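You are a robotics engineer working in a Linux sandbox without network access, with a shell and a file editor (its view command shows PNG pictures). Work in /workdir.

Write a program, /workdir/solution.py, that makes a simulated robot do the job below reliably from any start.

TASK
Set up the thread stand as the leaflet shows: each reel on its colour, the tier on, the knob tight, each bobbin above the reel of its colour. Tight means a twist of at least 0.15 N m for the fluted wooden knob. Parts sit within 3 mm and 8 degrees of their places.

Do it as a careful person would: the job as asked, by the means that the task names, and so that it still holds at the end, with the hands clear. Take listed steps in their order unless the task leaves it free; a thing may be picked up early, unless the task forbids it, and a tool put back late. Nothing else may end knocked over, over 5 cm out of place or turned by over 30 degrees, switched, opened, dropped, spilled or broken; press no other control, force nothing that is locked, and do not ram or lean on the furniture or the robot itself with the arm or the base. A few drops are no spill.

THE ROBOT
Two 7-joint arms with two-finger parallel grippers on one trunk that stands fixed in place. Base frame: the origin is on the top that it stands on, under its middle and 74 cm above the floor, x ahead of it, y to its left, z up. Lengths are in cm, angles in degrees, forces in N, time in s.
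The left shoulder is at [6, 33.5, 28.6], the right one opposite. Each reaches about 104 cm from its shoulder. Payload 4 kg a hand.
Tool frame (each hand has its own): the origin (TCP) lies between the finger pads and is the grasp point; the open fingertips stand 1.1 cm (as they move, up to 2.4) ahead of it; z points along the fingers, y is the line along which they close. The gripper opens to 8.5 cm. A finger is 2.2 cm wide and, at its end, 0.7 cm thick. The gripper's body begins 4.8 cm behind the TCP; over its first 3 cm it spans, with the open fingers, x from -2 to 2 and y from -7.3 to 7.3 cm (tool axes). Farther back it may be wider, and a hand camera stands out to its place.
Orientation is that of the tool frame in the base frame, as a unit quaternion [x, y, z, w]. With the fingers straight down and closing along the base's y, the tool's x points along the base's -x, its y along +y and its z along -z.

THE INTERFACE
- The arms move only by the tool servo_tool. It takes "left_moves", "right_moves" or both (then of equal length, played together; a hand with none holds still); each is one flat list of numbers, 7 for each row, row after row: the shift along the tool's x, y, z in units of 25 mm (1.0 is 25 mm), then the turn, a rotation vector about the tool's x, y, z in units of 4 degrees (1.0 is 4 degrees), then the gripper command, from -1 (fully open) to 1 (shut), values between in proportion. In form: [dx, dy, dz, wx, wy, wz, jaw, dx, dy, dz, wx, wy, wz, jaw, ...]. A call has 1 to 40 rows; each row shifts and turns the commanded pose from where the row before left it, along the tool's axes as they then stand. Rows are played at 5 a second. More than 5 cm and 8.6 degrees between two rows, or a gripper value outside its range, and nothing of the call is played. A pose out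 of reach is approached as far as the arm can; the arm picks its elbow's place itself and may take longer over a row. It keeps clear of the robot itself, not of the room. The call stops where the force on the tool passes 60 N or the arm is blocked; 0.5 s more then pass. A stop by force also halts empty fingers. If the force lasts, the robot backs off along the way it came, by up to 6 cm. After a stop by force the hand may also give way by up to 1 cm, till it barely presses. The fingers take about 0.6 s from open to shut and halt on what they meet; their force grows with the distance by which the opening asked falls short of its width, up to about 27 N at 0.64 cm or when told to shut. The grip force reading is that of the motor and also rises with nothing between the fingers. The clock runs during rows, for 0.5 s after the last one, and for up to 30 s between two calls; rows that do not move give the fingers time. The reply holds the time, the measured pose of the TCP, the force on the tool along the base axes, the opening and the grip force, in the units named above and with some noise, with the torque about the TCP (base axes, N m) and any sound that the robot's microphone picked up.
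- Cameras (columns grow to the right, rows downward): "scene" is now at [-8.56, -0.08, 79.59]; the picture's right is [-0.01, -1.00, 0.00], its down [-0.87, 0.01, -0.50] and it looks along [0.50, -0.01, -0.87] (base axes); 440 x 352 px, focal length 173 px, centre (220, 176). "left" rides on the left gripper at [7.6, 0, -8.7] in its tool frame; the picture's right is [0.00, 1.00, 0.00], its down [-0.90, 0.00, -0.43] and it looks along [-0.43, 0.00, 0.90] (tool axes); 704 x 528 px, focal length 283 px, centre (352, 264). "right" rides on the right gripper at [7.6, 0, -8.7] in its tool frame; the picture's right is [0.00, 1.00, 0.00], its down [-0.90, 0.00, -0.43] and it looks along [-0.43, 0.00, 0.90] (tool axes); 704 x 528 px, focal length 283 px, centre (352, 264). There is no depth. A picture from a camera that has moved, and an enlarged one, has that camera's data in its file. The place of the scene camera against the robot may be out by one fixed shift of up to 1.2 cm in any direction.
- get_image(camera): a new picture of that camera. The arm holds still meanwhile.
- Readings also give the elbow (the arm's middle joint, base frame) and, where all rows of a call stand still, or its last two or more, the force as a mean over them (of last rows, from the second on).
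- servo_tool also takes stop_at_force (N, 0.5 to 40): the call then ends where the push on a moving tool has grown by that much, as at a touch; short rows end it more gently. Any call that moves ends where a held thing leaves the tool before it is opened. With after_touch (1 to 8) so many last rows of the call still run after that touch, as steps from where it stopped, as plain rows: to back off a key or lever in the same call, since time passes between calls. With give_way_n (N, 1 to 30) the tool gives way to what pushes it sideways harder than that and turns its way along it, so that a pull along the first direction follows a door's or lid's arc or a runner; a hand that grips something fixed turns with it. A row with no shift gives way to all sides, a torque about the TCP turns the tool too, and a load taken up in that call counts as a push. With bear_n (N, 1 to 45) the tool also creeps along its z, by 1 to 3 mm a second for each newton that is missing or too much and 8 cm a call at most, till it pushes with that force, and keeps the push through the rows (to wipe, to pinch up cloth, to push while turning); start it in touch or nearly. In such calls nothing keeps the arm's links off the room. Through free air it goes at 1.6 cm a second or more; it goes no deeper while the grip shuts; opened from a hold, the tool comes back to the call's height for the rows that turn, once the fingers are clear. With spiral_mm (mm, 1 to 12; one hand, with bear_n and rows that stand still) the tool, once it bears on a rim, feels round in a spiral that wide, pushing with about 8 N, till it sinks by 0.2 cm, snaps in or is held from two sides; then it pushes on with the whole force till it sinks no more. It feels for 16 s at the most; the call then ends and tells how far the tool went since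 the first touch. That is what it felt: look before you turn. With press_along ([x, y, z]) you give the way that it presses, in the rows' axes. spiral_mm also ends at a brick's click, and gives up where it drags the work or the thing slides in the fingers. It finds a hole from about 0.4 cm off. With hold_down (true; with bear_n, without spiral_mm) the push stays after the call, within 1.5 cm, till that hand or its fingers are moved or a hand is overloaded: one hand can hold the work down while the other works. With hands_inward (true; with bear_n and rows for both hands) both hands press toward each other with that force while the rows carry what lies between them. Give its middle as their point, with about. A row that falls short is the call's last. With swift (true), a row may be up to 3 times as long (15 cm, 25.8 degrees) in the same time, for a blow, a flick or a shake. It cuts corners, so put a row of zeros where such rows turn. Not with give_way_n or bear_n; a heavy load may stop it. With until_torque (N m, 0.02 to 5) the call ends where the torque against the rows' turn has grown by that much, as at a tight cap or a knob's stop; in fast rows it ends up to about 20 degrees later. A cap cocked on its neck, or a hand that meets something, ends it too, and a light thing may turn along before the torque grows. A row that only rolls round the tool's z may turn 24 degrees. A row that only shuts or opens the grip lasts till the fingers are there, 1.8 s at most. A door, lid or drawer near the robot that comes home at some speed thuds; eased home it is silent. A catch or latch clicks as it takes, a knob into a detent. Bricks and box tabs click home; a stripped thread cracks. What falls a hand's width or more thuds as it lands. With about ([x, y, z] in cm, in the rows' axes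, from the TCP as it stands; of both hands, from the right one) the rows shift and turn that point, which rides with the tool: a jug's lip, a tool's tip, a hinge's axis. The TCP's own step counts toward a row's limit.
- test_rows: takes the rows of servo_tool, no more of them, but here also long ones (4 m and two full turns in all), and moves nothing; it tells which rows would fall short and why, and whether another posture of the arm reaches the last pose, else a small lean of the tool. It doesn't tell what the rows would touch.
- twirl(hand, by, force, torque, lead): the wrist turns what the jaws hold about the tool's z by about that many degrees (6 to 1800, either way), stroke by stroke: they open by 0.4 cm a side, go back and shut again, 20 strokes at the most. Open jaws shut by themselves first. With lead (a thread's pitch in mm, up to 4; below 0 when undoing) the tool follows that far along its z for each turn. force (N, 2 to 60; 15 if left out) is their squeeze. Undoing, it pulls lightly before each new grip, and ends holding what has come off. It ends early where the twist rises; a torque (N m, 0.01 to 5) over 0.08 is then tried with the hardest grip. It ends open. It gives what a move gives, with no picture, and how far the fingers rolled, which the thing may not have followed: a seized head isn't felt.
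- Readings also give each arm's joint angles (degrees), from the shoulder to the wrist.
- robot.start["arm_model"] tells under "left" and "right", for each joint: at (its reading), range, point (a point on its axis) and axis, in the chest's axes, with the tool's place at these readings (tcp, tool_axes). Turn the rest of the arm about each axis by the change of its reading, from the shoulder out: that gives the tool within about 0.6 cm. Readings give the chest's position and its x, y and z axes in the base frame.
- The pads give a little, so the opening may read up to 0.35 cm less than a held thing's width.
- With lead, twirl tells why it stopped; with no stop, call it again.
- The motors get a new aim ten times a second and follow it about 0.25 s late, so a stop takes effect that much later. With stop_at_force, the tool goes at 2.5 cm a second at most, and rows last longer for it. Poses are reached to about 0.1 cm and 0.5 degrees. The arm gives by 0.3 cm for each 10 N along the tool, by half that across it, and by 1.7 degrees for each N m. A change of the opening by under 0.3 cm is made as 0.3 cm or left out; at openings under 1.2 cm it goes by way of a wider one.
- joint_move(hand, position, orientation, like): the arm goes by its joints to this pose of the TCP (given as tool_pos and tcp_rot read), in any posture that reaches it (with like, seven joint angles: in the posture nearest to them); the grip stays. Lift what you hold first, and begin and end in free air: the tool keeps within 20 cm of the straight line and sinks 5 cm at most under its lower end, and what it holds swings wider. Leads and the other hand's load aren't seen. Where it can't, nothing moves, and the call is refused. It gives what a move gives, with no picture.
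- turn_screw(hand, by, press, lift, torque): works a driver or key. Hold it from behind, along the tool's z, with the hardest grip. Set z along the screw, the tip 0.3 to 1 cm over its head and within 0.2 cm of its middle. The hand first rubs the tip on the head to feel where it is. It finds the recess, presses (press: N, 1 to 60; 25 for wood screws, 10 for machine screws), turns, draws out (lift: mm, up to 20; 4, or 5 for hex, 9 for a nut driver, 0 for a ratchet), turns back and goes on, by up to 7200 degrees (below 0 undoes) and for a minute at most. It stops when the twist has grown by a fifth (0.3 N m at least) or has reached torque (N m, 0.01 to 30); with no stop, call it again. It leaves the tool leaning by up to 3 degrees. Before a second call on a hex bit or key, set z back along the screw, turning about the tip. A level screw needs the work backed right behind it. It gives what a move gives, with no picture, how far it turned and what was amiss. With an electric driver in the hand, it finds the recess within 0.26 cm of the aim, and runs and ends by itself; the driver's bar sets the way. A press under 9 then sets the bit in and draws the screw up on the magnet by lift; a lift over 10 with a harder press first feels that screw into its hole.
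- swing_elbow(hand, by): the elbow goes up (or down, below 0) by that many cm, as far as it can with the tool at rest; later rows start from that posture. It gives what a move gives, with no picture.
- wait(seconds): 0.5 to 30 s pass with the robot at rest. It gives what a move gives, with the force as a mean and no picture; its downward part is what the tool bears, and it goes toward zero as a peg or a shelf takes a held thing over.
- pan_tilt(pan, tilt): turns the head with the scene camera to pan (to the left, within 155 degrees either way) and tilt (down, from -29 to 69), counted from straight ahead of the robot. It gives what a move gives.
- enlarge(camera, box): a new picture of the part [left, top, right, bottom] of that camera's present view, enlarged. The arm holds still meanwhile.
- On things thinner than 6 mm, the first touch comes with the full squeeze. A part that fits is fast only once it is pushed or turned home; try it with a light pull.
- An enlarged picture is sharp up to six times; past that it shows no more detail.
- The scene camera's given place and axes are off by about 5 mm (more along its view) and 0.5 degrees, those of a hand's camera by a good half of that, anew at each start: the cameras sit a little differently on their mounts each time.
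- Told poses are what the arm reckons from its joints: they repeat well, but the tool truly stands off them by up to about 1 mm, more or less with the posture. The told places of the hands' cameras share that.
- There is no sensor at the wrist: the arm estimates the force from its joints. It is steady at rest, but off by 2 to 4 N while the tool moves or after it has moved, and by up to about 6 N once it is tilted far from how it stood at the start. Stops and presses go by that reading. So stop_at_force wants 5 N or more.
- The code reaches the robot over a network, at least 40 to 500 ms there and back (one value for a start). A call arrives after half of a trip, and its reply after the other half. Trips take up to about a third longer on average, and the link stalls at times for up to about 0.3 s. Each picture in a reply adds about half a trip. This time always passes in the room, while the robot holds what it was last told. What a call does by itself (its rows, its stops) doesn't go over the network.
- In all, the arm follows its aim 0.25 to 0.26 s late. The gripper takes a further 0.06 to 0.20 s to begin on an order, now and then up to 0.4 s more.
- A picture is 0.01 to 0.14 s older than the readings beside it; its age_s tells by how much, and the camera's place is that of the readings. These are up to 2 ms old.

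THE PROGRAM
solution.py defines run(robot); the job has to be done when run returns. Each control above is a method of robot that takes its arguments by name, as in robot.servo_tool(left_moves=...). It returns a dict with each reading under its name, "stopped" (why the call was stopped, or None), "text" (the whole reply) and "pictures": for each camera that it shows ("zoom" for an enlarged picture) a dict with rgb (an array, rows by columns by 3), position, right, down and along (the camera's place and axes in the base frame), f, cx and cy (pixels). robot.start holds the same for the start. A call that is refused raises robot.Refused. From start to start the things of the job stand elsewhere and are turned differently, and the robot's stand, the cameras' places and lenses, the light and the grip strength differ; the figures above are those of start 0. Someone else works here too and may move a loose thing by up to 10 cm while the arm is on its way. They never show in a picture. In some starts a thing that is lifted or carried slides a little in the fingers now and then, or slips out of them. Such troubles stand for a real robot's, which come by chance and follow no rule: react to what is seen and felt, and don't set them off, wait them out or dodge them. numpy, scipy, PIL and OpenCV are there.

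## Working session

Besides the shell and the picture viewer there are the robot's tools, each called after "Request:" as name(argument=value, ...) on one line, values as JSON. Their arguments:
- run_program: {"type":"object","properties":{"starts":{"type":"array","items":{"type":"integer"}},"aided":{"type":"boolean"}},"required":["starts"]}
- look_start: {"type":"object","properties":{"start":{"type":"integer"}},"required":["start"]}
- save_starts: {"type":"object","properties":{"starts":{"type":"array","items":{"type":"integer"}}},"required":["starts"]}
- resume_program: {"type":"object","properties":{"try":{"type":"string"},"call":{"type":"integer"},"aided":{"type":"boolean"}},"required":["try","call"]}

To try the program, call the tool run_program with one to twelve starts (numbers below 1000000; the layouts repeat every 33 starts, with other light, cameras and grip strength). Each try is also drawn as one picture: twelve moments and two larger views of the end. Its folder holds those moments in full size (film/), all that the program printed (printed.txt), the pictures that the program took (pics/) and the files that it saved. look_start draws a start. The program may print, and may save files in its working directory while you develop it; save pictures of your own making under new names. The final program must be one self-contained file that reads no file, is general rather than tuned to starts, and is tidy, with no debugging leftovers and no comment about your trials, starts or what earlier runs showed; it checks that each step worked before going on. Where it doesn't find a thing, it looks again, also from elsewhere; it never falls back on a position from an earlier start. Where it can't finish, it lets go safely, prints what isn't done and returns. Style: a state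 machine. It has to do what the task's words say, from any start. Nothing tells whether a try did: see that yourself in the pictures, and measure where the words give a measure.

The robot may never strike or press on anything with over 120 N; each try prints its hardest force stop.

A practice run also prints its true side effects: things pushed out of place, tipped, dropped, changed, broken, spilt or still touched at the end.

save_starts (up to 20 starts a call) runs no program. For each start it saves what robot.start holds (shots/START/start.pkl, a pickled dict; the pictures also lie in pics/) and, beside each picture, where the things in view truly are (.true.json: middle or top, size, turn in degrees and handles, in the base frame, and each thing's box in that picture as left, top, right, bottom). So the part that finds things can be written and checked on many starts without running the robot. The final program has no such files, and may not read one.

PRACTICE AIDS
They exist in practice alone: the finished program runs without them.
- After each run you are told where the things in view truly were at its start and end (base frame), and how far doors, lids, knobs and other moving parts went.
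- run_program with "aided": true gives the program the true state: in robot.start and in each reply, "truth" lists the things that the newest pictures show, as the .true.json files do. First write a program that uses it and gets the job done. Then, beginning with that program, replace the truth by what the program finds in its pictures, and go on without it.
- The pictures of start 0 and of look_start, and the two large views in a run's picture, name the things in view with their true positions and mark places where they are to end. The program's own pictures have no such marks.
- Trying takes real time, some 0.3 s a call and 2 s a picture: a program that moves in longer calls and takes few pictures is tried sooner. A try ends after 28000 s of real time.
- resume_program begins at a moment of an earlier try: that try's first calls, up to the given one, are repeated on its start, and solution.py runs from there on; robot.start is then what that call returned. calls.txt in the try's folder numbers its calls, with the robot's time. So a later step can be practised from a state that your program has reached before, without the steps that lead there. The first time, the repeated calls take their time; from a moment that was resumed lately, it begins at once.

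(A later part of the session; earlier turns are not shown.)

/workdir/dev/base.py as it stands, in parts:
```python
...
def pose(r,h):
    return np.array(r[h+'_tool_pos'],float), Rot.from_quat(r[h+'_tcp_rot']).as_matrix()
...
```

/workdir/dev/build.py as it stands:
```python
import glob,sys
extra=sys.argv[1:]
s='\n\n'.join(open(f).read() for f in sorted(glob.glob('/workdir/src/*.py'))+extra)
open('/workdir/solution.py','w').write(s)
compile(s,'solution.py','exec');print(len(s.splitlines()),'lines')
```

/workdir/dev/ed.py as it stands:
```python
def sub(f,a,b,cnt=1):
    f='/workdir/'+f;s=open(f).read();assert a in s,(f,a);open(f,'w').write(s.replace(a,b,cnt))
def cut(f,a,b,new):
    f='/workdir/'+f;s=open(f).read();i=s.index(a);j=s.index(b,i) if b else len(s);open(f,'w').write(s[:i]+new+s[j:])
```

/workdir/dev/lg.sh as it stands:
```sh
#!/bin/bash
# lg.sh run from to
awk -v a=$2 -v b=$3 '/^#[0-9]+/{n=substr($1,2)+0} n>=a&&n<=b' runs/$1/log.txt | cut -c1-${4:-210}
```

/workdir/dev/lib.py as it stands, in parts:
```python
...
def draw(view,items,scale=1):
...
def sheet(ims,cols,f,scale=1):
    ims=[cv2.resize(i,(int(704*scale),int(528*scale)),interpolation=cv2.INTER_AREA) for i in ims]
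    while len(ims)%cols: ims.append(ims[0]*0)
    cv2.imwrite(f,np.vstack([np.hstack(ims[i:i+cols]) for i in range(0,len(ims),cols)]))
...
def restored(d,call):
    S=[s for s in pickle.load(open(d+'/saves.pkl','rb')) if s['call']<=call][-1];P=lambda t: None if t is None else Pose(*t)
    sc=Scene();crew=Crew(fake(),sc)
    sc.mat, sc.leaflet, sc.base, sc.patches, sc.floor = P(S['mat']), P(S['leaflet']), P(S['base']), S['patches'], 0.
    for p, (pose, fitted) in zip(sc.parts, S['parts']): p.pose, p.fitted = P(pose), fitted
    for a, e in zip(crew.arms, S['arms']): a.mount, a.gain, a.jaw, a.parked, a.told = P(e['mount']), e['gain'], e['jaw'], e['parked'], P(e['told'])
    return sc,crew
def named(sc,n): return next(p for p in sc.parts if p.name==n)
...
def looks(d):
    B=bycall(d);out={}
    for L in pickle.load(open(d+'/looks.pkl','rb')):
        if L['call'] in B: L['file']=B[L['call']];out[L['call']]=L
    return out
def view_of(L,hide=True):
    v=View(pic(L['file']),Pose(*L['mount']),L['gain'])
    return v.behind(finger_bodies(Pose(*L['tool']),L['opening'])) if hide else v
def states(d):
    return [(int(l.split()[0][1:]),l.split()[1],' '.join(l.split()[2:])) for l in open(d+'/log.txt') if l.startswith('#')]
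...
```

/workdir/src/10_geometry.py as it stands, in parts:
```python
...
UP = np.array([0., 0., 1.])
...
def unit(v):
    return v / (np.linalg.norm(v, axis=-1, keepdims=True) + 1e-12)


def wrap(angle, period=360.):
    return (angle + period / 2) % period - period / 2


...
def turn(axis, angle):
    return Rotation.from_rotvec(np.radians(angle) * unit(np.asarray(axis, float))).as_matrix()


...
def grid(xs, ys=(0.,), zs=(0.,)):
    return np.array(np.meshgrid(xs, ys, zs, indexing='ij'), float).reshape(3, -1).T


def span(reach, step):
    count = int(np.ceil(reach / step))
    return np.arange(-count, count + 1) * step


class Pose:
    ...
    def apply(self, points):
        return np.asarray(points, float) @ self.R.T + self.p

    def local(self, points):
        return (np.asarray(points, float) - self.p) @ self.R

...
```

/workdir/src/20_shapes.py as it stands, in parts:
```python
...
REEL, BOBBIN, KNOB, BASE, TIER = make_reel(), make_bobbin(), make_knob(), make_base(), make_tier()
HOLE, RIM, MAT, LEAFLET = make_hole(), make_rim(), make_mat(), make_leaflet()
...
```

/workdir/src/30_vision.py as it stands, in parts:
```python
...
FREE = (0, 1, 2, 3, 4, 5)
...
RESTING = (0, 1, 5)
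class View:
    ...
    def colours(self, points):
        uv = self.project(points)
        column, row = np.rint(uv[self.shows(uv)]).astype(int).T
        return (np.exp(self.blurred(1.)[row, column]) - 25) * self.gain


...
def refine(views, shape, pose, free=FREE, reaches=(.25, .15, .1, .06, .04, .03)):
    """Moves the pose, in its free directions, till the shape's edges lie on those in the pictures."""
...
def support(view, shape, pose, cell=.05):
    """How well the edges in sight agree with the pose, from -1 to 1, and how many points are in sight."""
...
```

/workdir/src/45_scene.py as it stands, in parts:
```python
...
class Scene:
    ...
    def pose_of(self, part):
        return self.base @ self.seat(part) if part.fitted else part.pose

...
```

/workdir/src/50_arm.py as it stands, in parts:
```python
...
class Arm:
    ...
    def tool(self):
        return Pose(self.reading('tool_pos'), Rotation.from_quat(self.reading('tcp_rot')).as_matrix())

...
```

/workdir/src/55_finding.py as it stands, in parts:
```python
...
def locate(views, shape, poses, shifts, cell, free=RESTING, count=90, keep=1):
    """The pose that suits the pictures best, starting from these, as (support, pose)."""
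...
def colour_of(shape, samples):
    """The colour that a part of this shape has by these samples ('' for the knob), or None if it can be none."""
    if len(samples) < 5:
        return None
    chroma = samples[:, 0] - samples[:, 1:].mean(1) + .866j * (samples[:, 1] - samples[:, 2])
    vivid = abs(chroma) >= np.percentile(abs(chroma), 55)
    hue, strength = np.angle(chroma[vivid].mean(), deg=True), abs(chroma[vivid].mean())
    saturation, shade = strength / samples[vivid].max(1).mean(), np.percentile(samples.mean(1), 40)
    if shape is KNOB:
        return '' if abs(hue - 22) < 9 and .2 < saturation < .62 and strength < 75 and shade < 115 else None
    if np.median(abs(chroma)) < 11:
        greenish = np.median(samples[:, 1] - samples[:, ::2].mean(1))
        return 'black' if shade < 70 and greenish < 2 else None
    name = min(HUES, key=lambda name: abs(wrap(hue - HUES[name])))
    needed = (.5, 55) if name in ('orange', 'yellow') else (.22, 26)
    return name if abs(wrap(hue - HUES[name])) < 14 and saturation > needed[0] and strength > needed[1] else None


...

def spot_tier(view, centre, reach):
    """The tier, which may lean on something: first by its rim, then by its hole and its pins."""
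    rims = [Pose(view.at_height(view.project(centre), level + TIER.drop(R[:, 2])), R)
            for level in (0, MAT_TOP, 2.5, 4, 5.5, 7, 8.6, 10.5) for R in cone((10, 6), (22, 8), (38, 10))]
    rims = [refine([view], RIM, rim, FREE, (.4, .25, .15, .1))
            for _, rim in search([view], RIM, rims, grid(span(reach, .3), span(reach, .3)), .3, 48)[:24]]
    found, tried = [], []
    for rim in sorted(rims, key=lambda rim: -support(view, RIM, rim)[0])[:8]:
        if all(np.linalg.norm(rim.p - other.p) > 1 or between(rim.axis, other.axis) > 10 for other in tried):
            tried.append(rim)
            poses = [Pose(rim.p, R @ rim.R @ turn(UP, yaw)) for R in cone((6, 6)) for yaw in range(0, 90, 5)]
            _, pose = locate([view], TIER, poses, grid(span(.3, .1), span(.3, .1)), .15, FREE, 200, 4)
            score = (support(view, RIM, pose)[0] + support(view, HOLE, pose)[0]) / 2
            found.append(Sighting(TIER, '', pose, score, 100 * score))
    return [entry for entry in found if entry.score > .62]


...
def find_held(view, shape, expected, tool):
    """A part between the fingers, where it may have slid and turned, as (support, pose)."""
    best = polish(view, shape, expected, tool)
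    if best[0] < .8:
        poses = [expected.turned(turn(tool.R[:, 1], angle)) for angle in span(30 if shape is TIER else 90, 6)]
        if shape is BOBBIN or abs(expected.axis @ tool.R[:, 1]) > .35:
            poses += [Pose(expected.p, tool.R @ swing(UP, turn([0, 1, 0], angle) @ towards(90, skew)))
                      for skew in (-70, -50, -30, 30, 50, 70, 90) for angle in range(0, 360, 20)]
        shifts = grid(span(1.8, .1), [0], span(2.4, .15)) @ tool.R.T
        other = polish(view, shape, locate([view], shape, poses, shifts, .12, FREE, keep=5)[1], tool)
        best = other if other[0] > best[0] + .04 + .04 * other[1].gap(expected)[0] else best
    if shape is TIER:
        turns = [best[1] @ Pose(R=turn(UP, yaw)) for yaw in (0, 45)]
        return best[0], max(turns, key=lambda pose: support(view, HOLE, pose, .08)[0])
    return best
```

```bash
cd /workdir && dev/lg.sh 022_start27 425 475 190; echo; grep -A22 "SCREW" runs/022_start27/log.txt | cut -c1-260
```

```text
#425 CARRY black bobbin
   held 0.80 [ 0.14 -0.01  2.3 ] [-0.02  0.1  -0.99] w 2.08
#428 FIT black bobbin
   held 0.86 [ 0.03 -0.03  2.34] [-0.04  0.16 -0.99] w 2.08
   stand 0.69 [ 64.27 -19.51   1.07] -94.3
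   stand 0.69 [ 64.27 -19.51   1.07] -94.3
#431 CARRY black bobbin
   held 0.84 [ 0.03 -0.04  2.35] [-0.04  0.16 -0.99] w 2.08
   staging 1.32 (array([ 56.75, -32.03,   4.19]), array([62., -3.,  0.]))
#433 SET_DOWN black bobbin
   held 0.80 [-0.   -0.04  2.35] [-0.04  0.16 -0.99] w 2.08
#438 APPROACH black bobbin
   grip 0.42 right [62. -0.  0.] [ 0.   -0.    2.35] open 3.25 part [ 56.67 -32.14   1.68] lean 0 az 0
   grip 0.41 right [62. -0.  0.] [ 0.   -0.    2.35] open 3.25 part [ 56.64 -32.12   1.68] lean 0 az -90
#440 GRASP black bobbin
   width 1.96
#444 CARRY black bobbin
   held 0.82 [-0.01 -0.02  2.37] [-0. -0. -1.] w 1.96
#447 FIT black bobbin
   held 0.81 [0.05 0.   2.31] [ 0.  0. -1.] w 1.96
   stand 0.74 [ 64.34 -19.54   1.04] -94.4
   stand 0.74 [ 64.34 -19.54   1.04] -94.4
   insert True off [ 0.02  0.04 -0.12] [18.2  0.1 -0. ]
#454 VERIFY black bobbin
   stand 0.59 [ 64.31 -19.54   1.06] -94.4
   stand 0.59 [ 64.31 -19.54   1.06] -94.4
   seated 0.70 None [0.1  0.04 0.  ]
   !! Trouble: the black bobbin does not sit on its seat
#455 RECOVER black bobbin
#456 SEARCH black bobbin
#460 APPROACH pink bobbin
   grip 5.74 right [-90. -25.   0.] [-0.19  0.    2.19] open 3.25 part [ 67.19 -37.38   1.02] lean 90 az -90
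   grip 5.35 right [-89. -25.   0.] [-0.19 -0.    2.19] open 3.25 part [ 67.25 -37.48   1.02] lean 90 az 91
   cpu 9.5
#468 GRASP pink bobbin
   width 2.08
#472 CARRY pink bobbin
   held 0.73 [-0.17 -0.05  2.25] [-0.91 -0.    0.41] w 2.08
   staging 3.04 (array([ 61.53, -32.17,   3.98]), array([ 1., 38.,  0.]))

#274 SCREW knob
   stand 0.80 [ 64.28 -19.53   1.14] -94.2
   stand 0.80 [ 64.28 -19.53   1.14] -94.2
   rise 0.6405219606117103
   #279 twirl:  fingers rolled: 950.0 / strokes: 6 | F [-2.7, 0.5, 1.2]
   #280 twirl:  fingers rolled: 720.0 / strokes: 5 | F [-1.9, 0.2, 0.8]
   #281 twirl: the twist at the wrist rose to the torque asked for fingers rolled: 476.0 / strokes: 5 / stopped: the twist at the wrist rose to the torque asked for | F [-1.1, 0.3, 0.7]
   roll False 49.8 [-0.3  -0.2  -0.04]
#283 TIGHTEN knob
   roll False 41.3 [-0.14 -0.27 -0.03]
   #286 servo_tool: stopped in row 7 (right hand): the torque grew by the amount asked; the commanded pose is now the measured one stopped in row 7 (right hand): the torque grew by the amount asked; the commanded pose is now the measured one | F [-2.0, 0.2, 1.
   roll True 30.2 [-0.16 -0.12 -0.15]
   stand 0.83 [ 64.3  -19.51   1.08] -94.4
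   stand 0.83 [ 64.3  -19.51   1.08] -94.4
   rise 0.0853771297731495
#289 APPROACH green bobbin
   grip 3.80 right [-1. 25.  0.] [-0.51 -0.    2.33] open 3.25 part [ 88.97 -35.36   1.68] lean 0 az -90
   grip 3.62 right [-1. 25.  0.] [-0.51 -0.    2.33] open 3.25 part [ 88.98 -35.39   1.68] lean 0 az -90
#292 GRASP green bobbin
   width 2.04
#296 CARRY green bobbin
   held 0.73 [-0.49  0.01  2.24] [ 0.44  0.   -0.9 ] w 2.04
   #298 servo_tool: stopped in row 9 (right hand): the held thing left the tool; the commanded pose is now the measured one heard: thud / stopped in row 9 (right hand): the held thing left the tool; the commanded pose is now the measured one | F [-1.2, 1.1, 2.
```

```bash
cd /workdir && dev/lg.sh 022_start27 215 273 170 | grep -v "^   grip\|cpu" | cut -c1-170; cat > /tmp/k.py <<'E'
exec(open('dev/lib.py').read())
d='runs/022_start27';L=looks(d);sc,crew=restored(d,460);p=named(sc,'black bobbin')
v=view_of(L[455]);pose=refine([v],BOBBIN,sc.pose_of(p),RESTING)
skin=BOBBIN.skin[(unit(pose.local(v.camera.p)-BOBBIN.skin)*BOBBIN.normals).sum(1)>.45]
s=v.colours(pose.apply(skin));print(len(s),np.median(s,0),np.percentile(s.mean(1),40))
ch=s[:,0]-s[:,1:].mean(1)+.866j*(s[:,1]-s[:,2]);print(np.median(abs(ch)),np.median(s[:,1]-s[:,::2].mean(1)))
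sheet([draw(v,[(BOBBIN,pose)])],1,'v/a.png')
E
python /tmp/k.py
```

```text
#219 FIT tier
   tier 0.52 [ 59.52 -24.58  14.08] 87.1
   held 0.45 [-1.22 -0.05  3.51] [ 0.46  0.01 -0.89] w 3.08
   stand 0.84 [ 64.12 -19.13   1.26] -90.2
   stand 0.84 [ 64.12 -19.13   1.26] -90.2
   #224 servo_tool: stopped in row 8 (right hand): the force on the tool changed by as much as was asked; the commanded pose now lies on the row's line, as far along as t
   #225 servo_tool: stopped in row 3 (right hand): it sank and bears again, or is held from two sides; the commanded pose is now the measured one the right tool went sinc
   insert False off [ 0.16 -0.08  0.58] [51.4 27.1 -0.6]
#227 FIT tier
   tier 0.49 [ 59.84 -24.5   14.05] 88.6
   held 0.48 [-1.07 -0.02  3.53] [ 0.36  0.01 -0.93] w 3.08
   stand 0.89 [ 64.31 -19.29   1.27] -92.2
   stand 0.89 [ 64.31 -19.29   1.27] -92.2
   #232 servo_tool: stopped in row 9 (right hand): the force on the tool changed by as much as was asked; the commanded pose now lies on the row's line, as far along as t
   #233 servo_tool: stopped in row 3 (right hand): it sank and bears again, or is held from two sides; the commanded pose is now the measured one the right tool went sinc
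   insert False off [-0.1  -0.2   1.34] [50.4 21.2 -0.4]
#235 CARRY tier
   tier 0.47 [ 59.88 -24.69  14.02] 87.2
   held 0.46 [-1.02 -0.01  3.46] [ 0.34 -0.   -0.94] w 3.08
   staging 2.23 (array([ 43.08, -27.46,   4.71]), array([39., 20.,  0.]))
#237 SET_DOWN tier
   tier 0.54 [ 43.26 -27.34   6.94] 76.8
   held 0.51 [-1.01 -0.    3.52] [ 0.34  0.01 -0.94] w 3.08
#242 APPROACH tier
   tier 0.92 [ 43.23 -27.34   1.12] 69.8
#244 GRASP tier
   width 3.08
#248 CARRY tier
   held 0.85 [ 0.18 -0.02  3.41] [-0. -0. -1.] w 3.08
#250 FIT tier
   tier 0.80 [ 60.49 -25.22  13.92] 87.8
   held 0.75 [ 0.14 -0.03  3.38] [-0. -0. -1.] w 3.08
   stand 0.88 [ 64.27 -19.55   1.18] -94.0
   stand 0.88 [ 64.27 -19.55   1.18] -94.0
   insert True off [ 0.    0.07 -0.02] [55.6 -0.1  0.1]
#257 VERIFY tier
   stand 0.82 [ 64.27 -19.55   1.11] -94.2
   stand 0.82 [ 64.27 -19.55   1.11] -94.2
#258 APPROACH knob
#260 GRASP knob
   width 3.24
#264 CARRY knob
   held 0.82 [0.   0.05 1.66] [ 0.  0. -1.] w 3.24
#266 FIT knob
   held 0.72 [0.03 0.01 1.63] [-0.  0. -1.] w 3.24
   stand 0.77 [ 64.27 -19.52   1.13] -94.2
   stand 0.77 [ 64.27 -19.52   1.13] -94.2
   #271 servo_tool: stopped in row 4 (right hand): the force on the tool changed by as much as was asked; the commanded pose now lies on the row's line, as far along as t
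   insert True off [0.03 0.02 0.65] [63.3 -0.  -0.2]
#273 VERIFY knob
   stand 0.79 [ 64.27 -19.55   1.1 ] -94.2
   stand 0.79 [ 64.27 -19.55   1.1 ] -94.2
   rise 0.6919110243333094
20 [77.074 74.415 75.227] 70.3267247494201
2.510152800710521 -1.664320259230287
```

```bash
cd /workdir && dev/lg.sh 022_start27 196 218 170 | cut -c1-170; cat > /tmp/k.py <<'E'
exec(open('dev/lib.py').read())
d='runs/022_start27';L=looks(d);ims=[]
cs=[c for c in sorted(L) if L[c]['load']=='tier' and c<252];print(cs)
for c,n in zip(cs,cs[1:]):
    if c in (cs[0],220,228,238):
        v=view_of(L[c]);pose=Pose(*L[c]['tool'])@Pose(*L[n]['held'])
        print(c,support(v,TIER,pose),support(v,RIM,pose),support(v,HOLE,pose));ims.append(draw(v,[(TIER,pose)]))
sheet(ims,2,'v/a.png')
E
python /tmp/k.py
```

```text
#199 VERIFY blue reel
   stand 0.85 [ 64.12 -19.26   1.14] -90.1
   stand 0.85 [ 64.12 -19.26   1.14] -90.1
   seated 0.81 blue [-0.03  0.02  0.  ]
#200 APPROACH tier
   grip 2.61 right [13. 25.  0.] [-1.14 -0.    3.61] open 4.40 part [ 85.47 -15.78   1.1 ] lean 0 az 0
   tier 0.62 [ 85.86 -15.56   1.16] 53.4
   grip 2.38 right [13. 25.  0.] [-1.14 -0.    3.61] open 4.40 part [ 85.86 -15.56   1.16] lean 0 az -6
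#204 GRASP tier
   width 3.12
#208 CARRY tier
   tier 0.56 [ 85.89 -15.53   3.59] 53.1
   held 0.55 [-1.19 -0.01  3.74] [ 0.42 -0.   -0.91] w 3.12
#211 FIT tier
   tier 0.48 [ 59.59 -24.6   13.9 ] 89.3
   held 0.47 [-1.22 -0.01  3.63] [ 0.43  0.   -0.9 ] w 3.12
   stand 0.84 [ 64.1  -19.16   1.27] -90.1
   stand 0.84 [ 64.1  -19.16   1.27] -90.1
   #216 servo_tool: stopped in row 9 (right hand): the force on the tool changed by as much as was asked; the commanded pose now lies on the row's line, as far along as t
   #217 servo_tool: stopped in row 3 (right hand): it sank and bears again, or is held from two sides; the commanded pose is now the measured one the right tool went sinc
   insert False off [0.12 0.06 1.35] [49.8 25.4 -0.3]
[209, 212, 213, 214, 220, 221, 222, 228, 229, 230, 236, 238, 239, 249, 251]
209 (0.545624076295263, 192) (0.9583095378109975, 55) (0.7908707047392308, 44)
220 (0.4680731659995583, 190) (0.9106501360698986, 54) (0.5440641673339657, 44)
228 (0.4879517606859576, 191) (0.8164824429414281, 55) (0.6842213185183569, 44)
238 (0.5289030910802548, 189) (0.9837415060608361, 55) (0.714882687713935, 44)
```

View /workdir/v/a.png

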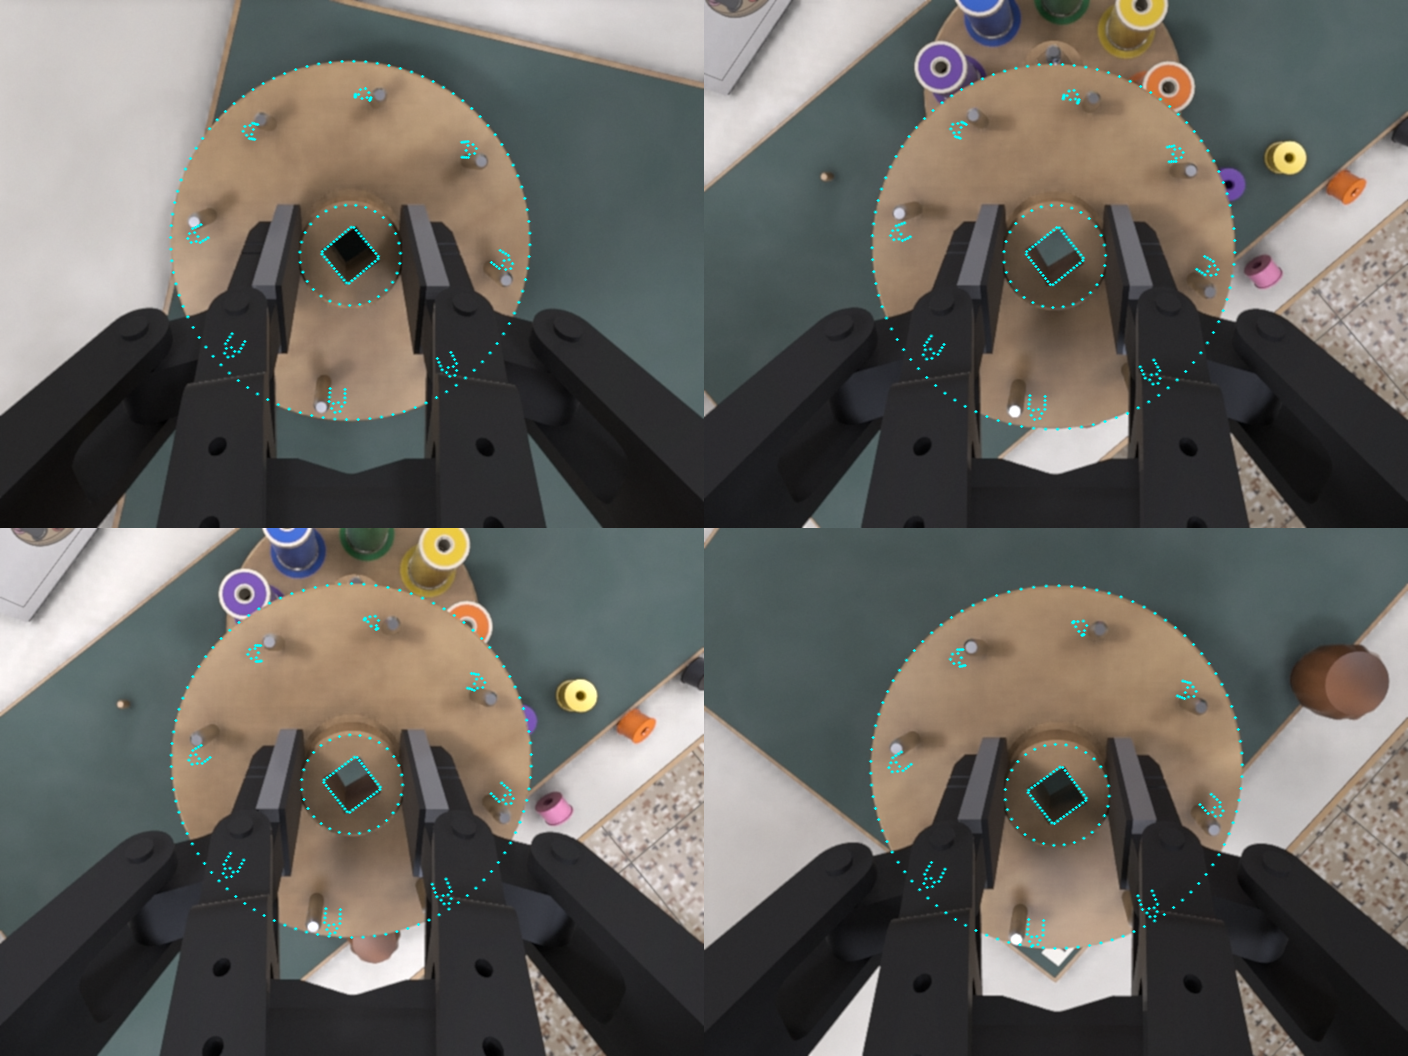

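```bash
cd /workdir && python - <<'E'
exec(open('dev/ed.py').read())
sub('src/55_finding.py',"shade < 70 and greenish","shade < 90 and greenish")
sub('src/55_finding.py','''def spot_tier(view, centre, reach):''','''def clocked(view, pose):
    """The tier's pose, turned about its axis till its pins and then its square hole suit the picture."""
    def best_turn(shape, yaws):
        turns = [pose @ Pose(R=turn(UP, yaw)) for yaw in yaws]
        return max(turns, key=lambda turned: support(view, shape, turned, .08)[0])

    pose = refine([view], TIER, best_turn(TIER, span(45, 1.5)), FREE, (.1, .06, .04, .03, .02))
    return best_turn(HOLE, (0, 45))


def spot_tier(view, centre, reach):''')
sub('src/55_finding.py','''            _, pose = locate([view], TIER, poses, grid(span(.3, .1), span(.3, .1)), .15, FREE, 200, 4)
''','''            pose = clocked(view, locate([view], TIER, poses, grid(span(.3, .1), span(.3, .1)), .15, FREE, 200, 4)[1])
''')
sub('src/55_finding.py','''    if shape is TIER:
        turns = [best[1] @ Pose(R=turn(UP, yaw)) for yaw in (0, 45)]
        return best[0], max(turns, key=lambda pose: support(view, HOLE, pose, .08)[0])
    return best
''','''    if shape is TIER:
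        pose = clocked(view, best[1])
        return support(view, TIER, pose, .03)[0], pose
    return best
''')
E
cat > /tmp/k.py <<'E'
exec(open('dev/lib.py').read())
for d in sorted(glob.glob('runs/022_start*')):
    L=looks(d);S=states(d);out=[]
    cs=[c for c in sorted(L) if L[c]['load']=='tier']
    for c0,st,nm in S:
        if nm=='tier' and st in('CARRY','FIT') and c0+1 in cs:
            c=c0+1;v=view_of(L[c]);tool=Pose(*L[c]['tool']);e=tool@Pose(*L[c]['held'])
            s,p=find_held(v,TIER,e,tool);out.append('%.2f/%.1f'%(s,wrap(p.yaw-e.yaw,90)))
    print(d[5:],*out)
d='runs/022_start27';L=looks(d);c=[c for c in L if 200<c<=204][0]
print([(e.score,e.pose.p,e.pose.yaw) for e in spot_tier(view_of(L[c]),np.array([85.5,-15.8,1.1]),4)])
E
python /tmp/k.py
```

```text
022_start21 0.82/0.1 0.79/0.2
022_start22 0.83/0.1 0.74/-0.0
022_start23 0.83/-0.1 0.73/-0.1
022_start24 0.84/0.2 0.79/-0.1
022_start25 0.81/-0.1 0.83/-0.1
022_start26 0.83/0.1 0.78/-0.0
022_start27 0.81/-6.0 0.81/-5.6 0.80/-9.3 0.76/-7.9 0.74/-7.3 0.85/0.0 0.75/0.1
022_start28 0.86/0.0 0.84/0.2 0.76/-0.1
[(0.9800610544425843, array([ 85.856, -15.558,   1.162]), 47.478362557763624)]
```

```bash
cd /workdir && python dev/build.py dev/log.py
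```

```text
2209 lines
```

Request:
run_program(starts=[62,63,64,65,36,37,40,41,43])

```text
start 62: the program ran to its end; ended at 1096 s after 458 calls; force stops 0; side effects: none; picture: runs/023_start62/film.png
truly, at the start (base frame, cm): thread stand base middle [47.8, 1.5, 6.8], turned 99.0 degrees; bobbin tier middle [46.8, 20.4, 2.4], turned 175.0 degrees; red cotton reel middle [55.4, -11.3, 3.3], turned 17.0 degrees; red wound bobbin middle [62.5, 41.4, 0.6], turned 82.0 degrees; orange cotton reel middle [45.5, -25.0, 3.3], turned 159.0 degrees; orange wound bobbin middle [68.7, 24.6, 0.6], turned 63.0 degrees; yellow cotton reel middle [64.5, -11.8, 3.3], turned -131.0 degrees; yellow wound bobbin middle [65.2, 7.5, 1.7], turned -93.0 degrees; green cotton reel middle [60.1, -31.5, 1.3], turned -178.0 degrees; green wound bobbin middle [62.2, 20.9, 1.7], turned 90.0 degrees; blue cotton reel middle [53.3, -25.2, 3.3], turned 12.0 degrees; blue wound bobbin middle [56.7, 36.9, 0.6], turned 72.0 degrees; purple cotton reel middle [40.2, -29.5, 2.2], turned 117.0 degrees; purple wound bobbin middle [58.0, 20.2, 1.7], turned 79.0 degrees; pink cotton reel middle [56.5, -17.1, 3.3], turned -141.0 degrees; pink wound bobbin middle [64.5, 11.8, 1.7], turned 165.0 degrees
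truly, at the end (base frame, cm): thread stand base middle [47.8, 1.5, 6.8], turned 99.0 degrees; bobbin tier middle [47.8, 1.5, 9.8], turned -171.0 degrees; red cotton reel middle [53.8, 2.4, 4.9], turned -36.0 degrees; red wound bobbin middle [52.7, 2.3, 9.8], turned 46.0 degrees; orange cotton reel middle [51.3, 6.4, 4.9], turned 134.0 degrees; orange wound bobbin middle [50.7, 5.5, 9.8], turned 58.0 degrees; yellow cotton reel middle [46.8, 7.4, 4.9], turned -21.0 degrees; yellow wound bobbin middle [47.1, 6.4, 9.8], turned -79.0 degrees; green cotton reel middle [42.9, 5.1, 4.9], turned 151.0 degrees; green wound bobbin middle [43.9, 4.4, 9.8], turned 38.0 degrees; blue cotton reel middle [41.9, 0.6, 4.9], turned -12.0 degrees; blue wound bobbin middle [43.0, 0.8, 9.8], turned 9.0 degrees; purple cotton reel middle [44.3, -3.3, 4.9], turned -180.0 degrees; purple wound bobbin middle [45.0, -2.5, 9.8], turned -168.0 degrees; pink cotton reel middle [48.8, -4.4, 4.9], turned -142.0 degrees; pink wound bobbin middle [48.6, -3.3, 9.8], turned 127.0 degrees
GRASP: the fingers met something on their way to the tier
CARRY: the black bobbin has slipped out of the fingers
The thread stand is set up.
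fitted 18 tight True calls 458 setbacks 2

start 63: the program ran to its end; ended at 934 s after 473 calls; force stops 0; side effects: none; picture: runs/023_start63/film.png
truly, at the start (base frame, cm): thread stand base middle [49.2, 14.0, 6.8], turned 90.0 degrees; bobbin tier middle [45.4, 31.7, 2.4], turned 114.0 degrees; red cotton reel middle [46.7, -0.2, 3.3], turned 70.0 degrees; red wound bobbin middle [52.3, 43.4, 1.7], turned 34.0 degrees; orange cotton reel middle [62.7, 8.5, 3.3], turned 55.0 degrees; orange wound bobbin middle [60.3, 13.9, 1.7], turned 150.0 degrees; yellow cotton reel middle [40.0, 0.7, 3.3], turned 67.0 degrees; yellow wound bobbin middle [67.6, 18.1, 0.6], turned -162.0 degrees; green cotton reel middle [57.4, -20.8, 1.3], turned -4.0 degrees; green wound bobbin middle [60.2, 38.0, 1.7], turned 32.0 degrees; blue cotton reel middle [48.2, -15.4, 3.3], turned 66.0 degrees; purple cotton reel middle [42.0, -16.3, 3.3], turned -133.0 degrees; purple wound bobbin middle [66.5, 23.3, 1.1], turned -68.0 degrees; pink cotton reel middle [64.1, -7.8, 3.3], turned 0.0 degrees; pink wound bobbin middle [62.4, 26.8, 1.7], turned 14.0 degrees; black cotton reel middle [35.3, -8.4, 1.3], turned -89.0 degrees
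truly, at the end (base frame, cm): thread stand base middle [49.2, 14.0, 6.8], turned 90.0 degrees; bobbin tier middle [49.2, 14.0, 9.8], turned 90.0 degrees; red cotton reel middle [55.2, 14.0, 4.9], turned 27.0 degrees; red wound bobbin middle [54.2, 14.0, 9.8], turned -17.0 degrees; orange cotton reel middle [53.6, 18.2, 4.9], turned 26.0 degrees; orange wound bobbin middle [52.7, 17.4, 9.8], turned 146.0 degrees; yellow cotton reel middle [49.3, 20.0, 4.9], turned 67.0 degrees; yellow wound bobbin middle [49.2, 18.9, 9.8], turned -117.0 degrees; green cotton reel middle [44.9, 18.3, 4.9], turned -140.0 degrees; green wound bobbin middle [45.8, 17.5, 9.8], turned -59.0 degrees; blue cotton reel middle [43.2, 14.0, 4.9], turned 62.0 degrees; blue wound bobbin middle [44.3, 14.0, 9.8], turned 135.0 degrees; purple cotton reel middle [44.9, 9.8, 4.9], turned -147.0 degrees; purple wound bobbin middle [45.8, 10.5, 9.8], turned -44.0 degrees; pink cotton reel middle [49.3, 8.0, 4.9], turned 83.0 degrees; pink wound bobbin middle [49.2, 9.1, 9.8], turned -44.0 degrees
The thread stand is set up.
fitted 18 tight True calls 473 setbacks 0

start 64: the program ran to its end; ended at 837 s after 439 calls; force stops 0; side effects: none; picture: runs/023_start64/film.png
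truly, at the start (base frame, cm): thread stand base middle [51.8, 10.5, 6.8], turned 45.0 degrees; bobbin tier middle [64.3, 26.9, 2.4], turned 45.0 degrees; red cotton reel middle [47.0, -1.8, 3.3], turned -133.0 degrees; red wound bobbin middle [89.2, 29.0, 0.6], turned -88.0 degrees; orange cotton reel middle [68.7, 7.9, 3.3], turned 133.0 degrees; orange wound bobbin middle [65.4, 12.4, 1.7], turned -34.0 degrees; yellow cotton reel middle [33.3, -3.0, 3.3], turned 93.0 degrees; yellow wound bobbin middle [61.6, -2.3, 1.7], turned -5.0 degrees; green cotton reel middle [39.6, -26.5, 1.3], turned -51.0 degrees; green wound bobbin middle [65.4, 3.5, 1.7], turned -156.0 degrees; blue cotton reel middle [30.2, -10.8, 3.3], turned 76.0 degrees; blue wound bobbin middle [80.8, 34.3, 0.6], turned -85.0 degrees; purple cotton reel middle [25.5, -4.5, 3.3], turned -48.0 degrees; purple wound bobbin middle [77.5, 19.5, 1.7], turned 21.0 degrees; pink cotton reel middle [54.5, -5.7, 3.3], turned -122.0 degrees; pink wound bobbin middle [60.2, 18.6, 1.7], turned 23.0 degrees
truly, at the end (base frame, cm): thread stand base middle [51.8, 10.4, 6.8], turned 45.0 degrees; bobbin tier middle [51.8, 10.4, 9.8], turned 45.0 degrees; red cotton reel middle [56.0, 6.1, 4.9], turned -159.0 degrees; red wound bobbin middle [55.2, 6.9, 9.8], turned -142.0 degrees; orange cotton reel middle [57.8, 10.4, 4.9], turned -160.0 degrees; orange wound bobbin middle [56.7, 10.4, 9.8], turned -74.0 degrees; yellow cotton reel middle [56.0, 14.7, 4.9], turned 94.0 degrees; yellow wound bobbin middle [55.3, 13.9, 9.8], turned -34.0 degrees; green cotton reel middle [51.8, 16.4, 4.9], turned -124.0 degrees; green wound bobbin middle [51.8, 15.3, 9.8], turned -143.0 degrees; blue cotton reel middle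 [47.5, 14.6, 4.9], turned 100.0 degrees; blue wound bobbin middle [48.3, 13.9, 9.8], turned -105.0 degrees; purple cotton reel middle [45.8, 10.4, 4.9], turned 15.0 degrees; purple wound bobbin middle [46.9, 10.4, 9.8], turned 11.0 degrees; pink cotton reel middle [47.6, 6.2, 4.9], turned -121.0 degrees; pink wound bobbin middle [48.3, 6.9, 9.8], turned 16.0 degrees
The thread stand is set up.
fitted 18 tight True calls 439 setbacks 0

start 65: the program ran to its end; ended at 950 s after 428 calls; force stops 0; side effects: none; picture: runs/023_start65/film.png
truly, at the start (base frame, cm): thread stand base middle [42.9, 9.8, 6.8], turned 91.0 degrees; bobbin tier middle [37.5, 29.3, 2.4], turned 177.0 degrees; red cotton reel middle [49.5, -2.2, 3.3], turned -98.0 degrees; red wound bobbin middle [61.7, 37.6, 0.6], turned 171.0 degrees; orange cotton reel middle [45.0, -10.5, 3.3], turned -174.0 degrees; orange wound bobbin middle [52.1, 33.7, 1.7], turned -158.0 degrees; yellow cotton reel middle [34.3, -12.5, 3.3], turned -162.0 degrees; yellow wound bobbin middle [56.9, 2.2, 1.7], turned -42.0 degrees; green cotton reel middle [54.1, -21.0, 3.3], turned 19.0 degrees; green wound bobbin middle [48.7, 22.4, 1.7], turned -82.0 degrees; blue cotton reel middle [45.7, -15.7, 3.3], turned 81.0 degrees; blue wound bobbin middle [37.0, 39.7, 1.7], turned -111.0 degrees; purple cotton reel middle [33.6, -23.1, 2.2], turned -106.0 degrees; purple wound bobbin middle [59.4, 7.9, 1.7], turned 149.0 degrees; pink cotton reel middle [39.6, -11.2, 3.3], turned -131.0 degrees; pink wound bobbin middle [61.1, 17.2, 1.0], turned 88.0 degrees
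truly, at the end (base frame, cm): thread stand base middle [43.0, 9.8, 6.8], turned 90.0 degrees; bobbin tier middle [42.9, 9.8, 9.8], turned -179.0 degrees; red cotton reel middle [49.0, 9.9, 4.9], turned -140.0 degrees; red wound bobbin middle [47.9, 9.9, 9.8], turned 128.0 degrees; orange cotton reel middle [47.1, 14.1, 4.9], turned 164.0 degrees; orange wound bobbin middle [46.4, 13.3, 9.8], turned 166.0 degrees; yellow cotton reel middle [42.9, 15.8, 4.9], turned -63.0 degrees; yellow wound bobbin middle [42.9, 14.7, 9.8], turned 31.0 degrees; green cotton reel middle [38.7, 13.9, 4.9], turned 31.0 degrees; green wound bobbin middle [39.4, 13.2, 9.8], turned -108.0 degrees; blue cotton reel middle [37.0, 9.7, 4.9], turned 80.0 degrees; blue wound bobbin middle [38.0, 9.8, 9.8], turned -84.0 degrees; purple cotton reel middle [38.8, 5.5, 4.9], turned -133.0 degrees; purple wound bobbin middle [39.5, 6.3, 9.8], turned -96.0 degrees; pink cotton reel middle [43.0, 3.8, 4.9], turned -60.0 degrees; pink wound bobbin middle [43.0, 4.9, 9.8], turned -33.0 degrees
The thread stand is set up.
fitted 18 tight True calls 428 setbacks 0

start 36: the program ran to its end; ended at 1035 s after 474 calls; force stops 0; side effects: none; picture: runs/023_start36/film.png
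truly, at the start (base frame, cm): thread stand base middle [51.9, 8.0, 6.8], turned 9.0 degrees; bobbin tier middle [46.4, 29.5, 2.4], turned 90.0 degrees; red cotton reel middle [47.8, -5.7, 3.3], turned 111.0 degrees; red wound bobbin middle [65.7, 48.3, 0.6], turned -46.0 degrees; orange cotton reel middle [63.9, -16.6, 3.3], turned 81.0 degrees; orange wound bobbin middle [57.6, 22.7, 1.7], turned 160.0 degrees; yellow cotton reel middle [54.8, -13.7, 3.3], turned 30.0 degrees; yellow wound bobbin middle [49.7, -11.9, 1.7], turned -69.0 degrees; green cotton reel middle [67.2, -24.1, 1.3], turned 37.0 degrees; green wound bobbin middle [64.3, 11.3, 1.7], turned 151.0 degrees; blue cotton reel middle [54.1, -19.8, 3.3], turned -22.0 degrees; blue wound bobbin middle [49.4, 39.4, 1.7], turned 19.0 degrees; purple cotton reel middle [43.7, -26.6, 2.2], turned 38.0 degrees; purple wound bobbin middle [66.5, 23.5, 1.1], turned -84.0 degrees; pink cotton reel middle [64.6, -11.3, 3.3], turned -130.0 degrees; pink wound bobbin middle [36.0, 2.8, 0.6], turned 67.0 degrees
truly, at the end (base frame, cm): thread stand base middle [51.9, 8.1, 6.8], turned 8.0 degrees; bobbin tier middle [52.0, 8.1, 9.8], turned 98.0 degrees; red cotton reel middle [52.9, 2.2, 4.9], turned 175.0 degrees; red wound bobbin middle [52.7, 3.2, 9.8], turned -41.0 degrees; orange cotton reel middle [56.8, 4.5, 4.9], turned 80.0 degrees; orange wound bobbin middle [55.9, 5.2, 9.8], turned 124.0 degrees; yellow cotton reel middle [57.9, 8.9, 4.9], turned -66.0 degrees; yellow wound bobbin middle [56.8, 8.8, 9.8], turned -120.0 degrees; green cotton reel middle [55.5, 12.9, 4.9], turned -70.0 degrees; green wound bobbin middle [54.9, 12.0, 9.8], turned 143.0 degrees; blue cotton reel middle [51.1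, 14.0, 4.9], turned -8.0 degrees; blue wound bobbin middle [51.2, 12.9, 9.8], turned -2.0 degrees; purple cotton reel middle [47.2, 11.7, 4.9], turned 155.0 degrees; purple wound bobbin middle [48.0, 11.0, 9.8], turned 168.0 degrees; pink cotton reel middle [46.0, 7.2, 4.9], turned 179.0 degrees; pink wound bobbin middle [47.1, 7.3, 9.8], turned 38.0 degrees
GRASP: the fingers did not close on the yellow bobbin
The thread stand is set up.
fitted 18 tight True calls 474 setbacks 1

start 37: the program ran to its end; ended at 860 s after 399 calls; force stops 0; side effects: none; picture: runs/023_start37/film.png
truly, at the start (base frame, cm): thread stand base middle [49.2, 24.0, 6.8], turned 90.0 degrees; bobbin tier middle [46.4, 44.5, 2.4], turned 90.0 degrees; red cotton reel middle [48.6, 12.7, 3.3], turned 73.0 degrees; red wound bobbin middle [51.1, 62.2, 0.6], turned -99.0 degrees; orange cotton reel middle [58.5, 12.5, 3.3], turned -163.0 degrees; orange wound bobbin middle [63.7, 20.7, 1.7], turned -179.0 degrees; yellow cotton reel middle [40.9, 2.0, 3.3], turned -84.0 degrees; yellow wound bobbin middle [38.9, 35.6, 1.7], turned 89.0 degrees; green cotton reel middle [63.7, -2.7, 3.3], turned -107.0 degrees; green wound bobbin middle [60.2, 30.2, 1.7], turned 74.0 degrees; blue cotton reel middle [52.8, -4.1, 3.3], turned 108.0 degrees; blue wound bobbin middle [58.0, 52.9, 1.7], turned 58.0 degrees; purple cotton reel middle [35.7, -4.3, 2.2], turned 95.0 degrees; purple wound bobbin middle [64.2, 27.2, 1.7], turned 103.0 degrees; pink cotton reel middle [45.9, 3.5, 3.3], turned -95.0 degrees; pink wound bobbin middle [62.1, 38.1, 1.7], turned 136.0 degrees
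truly, at the end (base frame, cm): thread stand base middle [49.2, 24.0, 6.8], turned 90.0 degrees; bobbin tier middle [49.2, 24.0, 9.8], turned 90.0 degrees; red cotton reel middle [55.2, 24.0, 4.9], turned 31.0 degrees; red wound bobbin middle [54.1, 24.0, 9.8], turned -137.0 degrees; orange cotton reel middle [53.5, 28.2, 4.9], turned -179.0 degrees; orange wound bobbin middle [52.7, 27.5, 9.8], turned 157.0 degrees; yellow cotton reel middle [49.2, 29.9, 4.9], turned -87.0 degrees; yellow wound bobbin middle [49.2, 28.9, 9.8], turned 146.0 degrees; green cotton reel middle [45.0, 28.3, 4.9], turned -90.0 degrees; green wound bobbin middle [45.8, 27.5, 9.8], turned 65.0 degrees; blue cotton reel middle [43.2, 24.0, 4.9], turned -117.0 degrees; blue wound bobbin middle [44.3, 24.0, 9.8], turned 76.0 degrees; purple cotton reel middle [45.0, 19.7, 4.9], turned 95.0 degrees; purple wound bobbin middle [45.8, 20.6, 9.8], turned -150.0 degrees; pink cotton reel middle [49.2, 18.0, 4.9], turned -141.0 degrees; pink wound bobbin middle [49.2, 19.1, 9.8], turned 96.0 degrees
The thread stand is set up.
fitted 18 tight True calls 399 setbacks 0

start 40: the program ran to its end; ended at 854 s after 433 calls; force stops 0; side effects: none; picture: runs/023_start40/film.png
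truly, at the start (base frame, cm): thread stand base middle [49.2, -6.0, 6.8], turned 90.0 degrees; bobbin tier middle [46.4, 14.5, 2.4], turned 90.0 degrees; red cotton reel middle [55.5, -18.8, 3.3], turned -76.0 degrees; red wound bobbin middle [64.8, 34.0, 0.6], turned -144.0 degrees; orange cotton reel middle [69.5, -17.3, 1.3], turned 97.0 degrees; orange wound bobbin middle [63.6, -11.3, 1.7], turned -27.0 degrees; yellow cotton reel middle [48.0, -26.3, 3.3], turned -71.0 degrees; yellow wound bobbin middle [64.3, -6.5, 1.7], turned -166.0 degrees; green cotton reel middle [59.7, -33.0, 3.3], turned 90.0 degrees; green wound bobbin middle [46.4, 5.4, 1.7], turned 18.0 degrees; blue cotton reel middle [53.0, -30.8, 3.3], turned -38.0 degrees; blue wound bobbin middle [52.3, 31.7, 0.6], turned 58.0 degrees; purple cotton reel middle [34.3, -32.0, 2.2], turned 84.0 degrees; purple wound bobbin middle [41.3, 4.9, 1.7], turned 51.0 degrees; pink cotton reel middle [45.0, -35.2, 3.3], turned -178.0 degrees; pink wound bobbin middle [61.8, 9.1, 1.7], turned -85.0 degrees
truly, at the end (base frame, cm): thread stand base middle [49.2, -5.9, 6.8], turned 90.0 degrees; bobbin tier middle [49.2, -6.0, 9.8], turned 90.0 degrees; red cotton reel middle [55.2, -5.9, 4.9], turned -98.0 degrees; red wound bobbin middle [54.1, -6.0, 9.8], turned 120.0 degrees; orange cotton reel middle [53.4, -1.7, 4.9], turned 17.0 degrees; orange wound bobbin middle [52.7, -2.4, 9.8], turned -54.0 degrees; yellow cotton reel middle [49.2, 0.1, 4.9], turned 23.0 degrees; yellow wound bobbin middle [49.2, -1.0, 9.8], turned -59.0 degrees; green cotton reel middle [44.9, -1.7, 4.9], turned 89.0 degrees; green wound bobbin middle [45.7, -2.5, 9.8], turned 19.0 degrees; blue cotton reel middle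 [43.2, -5.9, 4.9], turned -62.0 degrees; blue wound bobbin middle [44.4, -6.0, 9.8], turned 83.0 degrees; purple cotton reel middle [45.0, -10.2, 4.9], turned 155.0 degrees; purple wound bobbin middle [45.8, -9.4, 9.8], turned 164.0 degrees; pink cotton reel middle [49.2, -11.9, 4.9], turned 177.0 degrees; pink wound bobbin middle [49.2, -10.8, 9.8], turned -124.0 degrees
The thread stand is set up.
fitted 18 tight True calls 433 setbacks 0

start 41: the program ran to its end; ended at 1092 s after 552 calls; force stops 0; side effects: none; picture: runs/023_start41/film.png
truly, at the start (base frame, cm): thread stand base middle [49.2, 9.0, 6.8], turned 90.0 degrees; bobbin tier middle [44.4, 30.9, 2.4], turned -109.0 degrees; red cotton reel middle [49.3, -4.9, 3.3], turned 51.0 degrees; red wound bobbin middle [48.7, 46.8, 0.6], turned -49.0 degrees; orange cotton reel middle [70.6, -8.0, 1.3], turned 96.0 degrees; orange wound bobbin middle [67.1, 34.5, 1.0], turned -89.0 degrees; yellow cotton reel middle [60.7, -4.6, 3.3], turned 58.0 degrees; yellow wound bobbin middle [37.8, 18.9, 1.1], turned 24.0 degrees; green cotton reel middle [69.9, -23.3, 1.3], turned -97.0 degrees; green wound bobbin middle [61.0, 15.9, 1.7], turned -7.0 degrees; blue cotton reel middle [48.7, -21.1, 3.3], turned -5.0 degrees; blue wound bobbin middle [62.2, 36.7, 1.7], turned 90.0 degrees; purple cotton reel middle [34.2, -19.7, 1.3], turned -89.0 degrees; purple wound bobbin middle [62.2, 0.0, 1.7], turned 8.0 degrees; pink cotton reel middle [63.2, 8.9, 3.3], turned -23.0 degrees; pink wound bobbin middle [65.5, 26.2, 1.7], turned -24.0 degrees
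truly, at the end (base frame, cm): thread stand base middle [49.2, 9.1, 6.8], turned 90.0 degrees; bobbin tier middle [49.3, 9.0, 9.8], turned -90.0 degrees; red cotton reel middle [55.2, 9.1, 4.9], turned 24.0 degrees; red wound bobbin middle [54.2, 9.0, 9.8], turned -101.0 degrees; orange cotton reel middle [53.5, 13.3, 4.9], turned 74.0 degrees; orange wound bobbin middle [52.7, 12.5, 9.8], turned -140.0 degrees; yellow cotton reel middle [49.2, 15.1, 4.9], turned 152.0 degrees; yellow wound bobbin middle [49.3, 13.9, 9.8], turned -166.0 degrees; green cotton reel middle [45.0, 13.4, 4.9], turned -63.0 degrees; green wound bobbin middle [45.8, 12.5, 9.8], turned -4.0 degrees; blue cotton reel middle [43.2, 9.0, 4.9], turned -44.0 degrees; blue wound bobbin middle [44.3, 9.1, 9.8], turned 95.0 degrees; purple cotton reel middle [45.0, 4.9, 4.9], turned 108.0 degrees; purple wound bobbin middle [45.8, 5.6, 9.8], turned 116.0 degrees; pink cotton reel middle [49.3, 3.0, 4.9], turned -16.0 degrees; pink wound bobbin middle [49.3, 4.1, 9.8], turned -54.0 degrees
GRASP: the fingers did not close on the purple reel
The thread stand is set up.
fitted 18 tight True calls 552 setbacks 1

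start 43: the program ran to its end; ended at 1073 s after 504 calls; force stops 0; side effects: none; picture: runs/023_start43/film.png
truly, at the start (base frame, cm): thread stand base middle [49.2, -6.0, 6.8], turned 90.0 degrees; bobbin tier middle [43.4, 18.7, 2.4], turned -69.0 degrees; red cotton reel middle [56.0, -20.0, 3.3], turned 53.0 degrees; red wound bobbin middle [59.6, 29.9, 0.6], turned -58.0 degrees; orange cotton reel middle [64.7, -26.3, 3.3], turned 127.0 degrees; orange wound bobbin middle [60.2, -12.2, 1.7], turned -24.0 degrees; yellow cotton reel middle [40.7, -28.7, 3.3], turned -62.0 degrees; yellow wound bobbin middle [57.0, 12.5, 1.7], turned -126.0 degrees; green cotton reel middle [67.9, -34.2, 1.3], turned 90.0 degrees; green wound bobbin middle [64.6, 14.4, 1.7], turned 122.0 degrees; blue cotton reel middle [55.7, -31.6, 3.3], turned 7.0 degrees; blue wound bobbin middle [62.5, 19.9, 1.7], turned -122.0 degrees; purple cotton reel middle [36.3, -37.4, 1.3], turned -77.0 degrees; purple wound bobbin middle [47.7, 7.6, 1.7], turned -44.0 degrees; pink cotton reel middle [61.1, -17.5, 3.3], turned -87.0 degrees; pink wound bobbin middle [67.7, -10.9, 1.0], turned 87.0 degrees
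truly, at the end (base frame, cm): thread stand base middle [49.2, -6.0, 6.8], turned 90.0 degrees; bobbin tier middle [49.2, -6.0, 9.8], turned -90.0 degrees; red cotton reel middle [55.1, -6.0, 4.9], turned 14.0 degrees; red wound bobbin middle [54.1, -6.0, 9.8], turned -123.0 degrees; orange cotton reel middle [53.4, -1.7, 4.9], turned 97.0 degrees; orange wound bobbin middle [52.8, -2.5, 9.8], turned 25.0 degrees; yellow cotton reel middle [49.2, 0.1, 4.9], turned 59.0 degrees; yellow wound bobbin middle [49.3, -1.1, 9.8], turned -73.0 degrees; green cotton reel middle [45.0, -1.7, 4.9], turned 117.0 degrees; green wound bobbin middle [45.8, -2.5, 9.8], turned 66.0 degrees; blue cotton reel middle [43.1, -5.9, 4.9], turned 27.0 degrees; blue wound bobbin middle [44.4, -5.9, 9.8], turned -175.0 degrees; purple cotton reel middle [44.9, -10.2, 4.9], turned -105.0 degrees; purple wound bobbin middle [45.7, -9.4, 9.8], turned -78.0 degrees; pink cotton reel middle [49.2, -11.9, 4.9], turned -73.0 degrees; pink wound bobbin middle [49.1, -10.8, 9.8], turned -140.0 degrees
GRASP: the fingers did not close on the yellow reel
The thread stand is set up.
fitted 18 tight True calls 504 setbacks 1
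```

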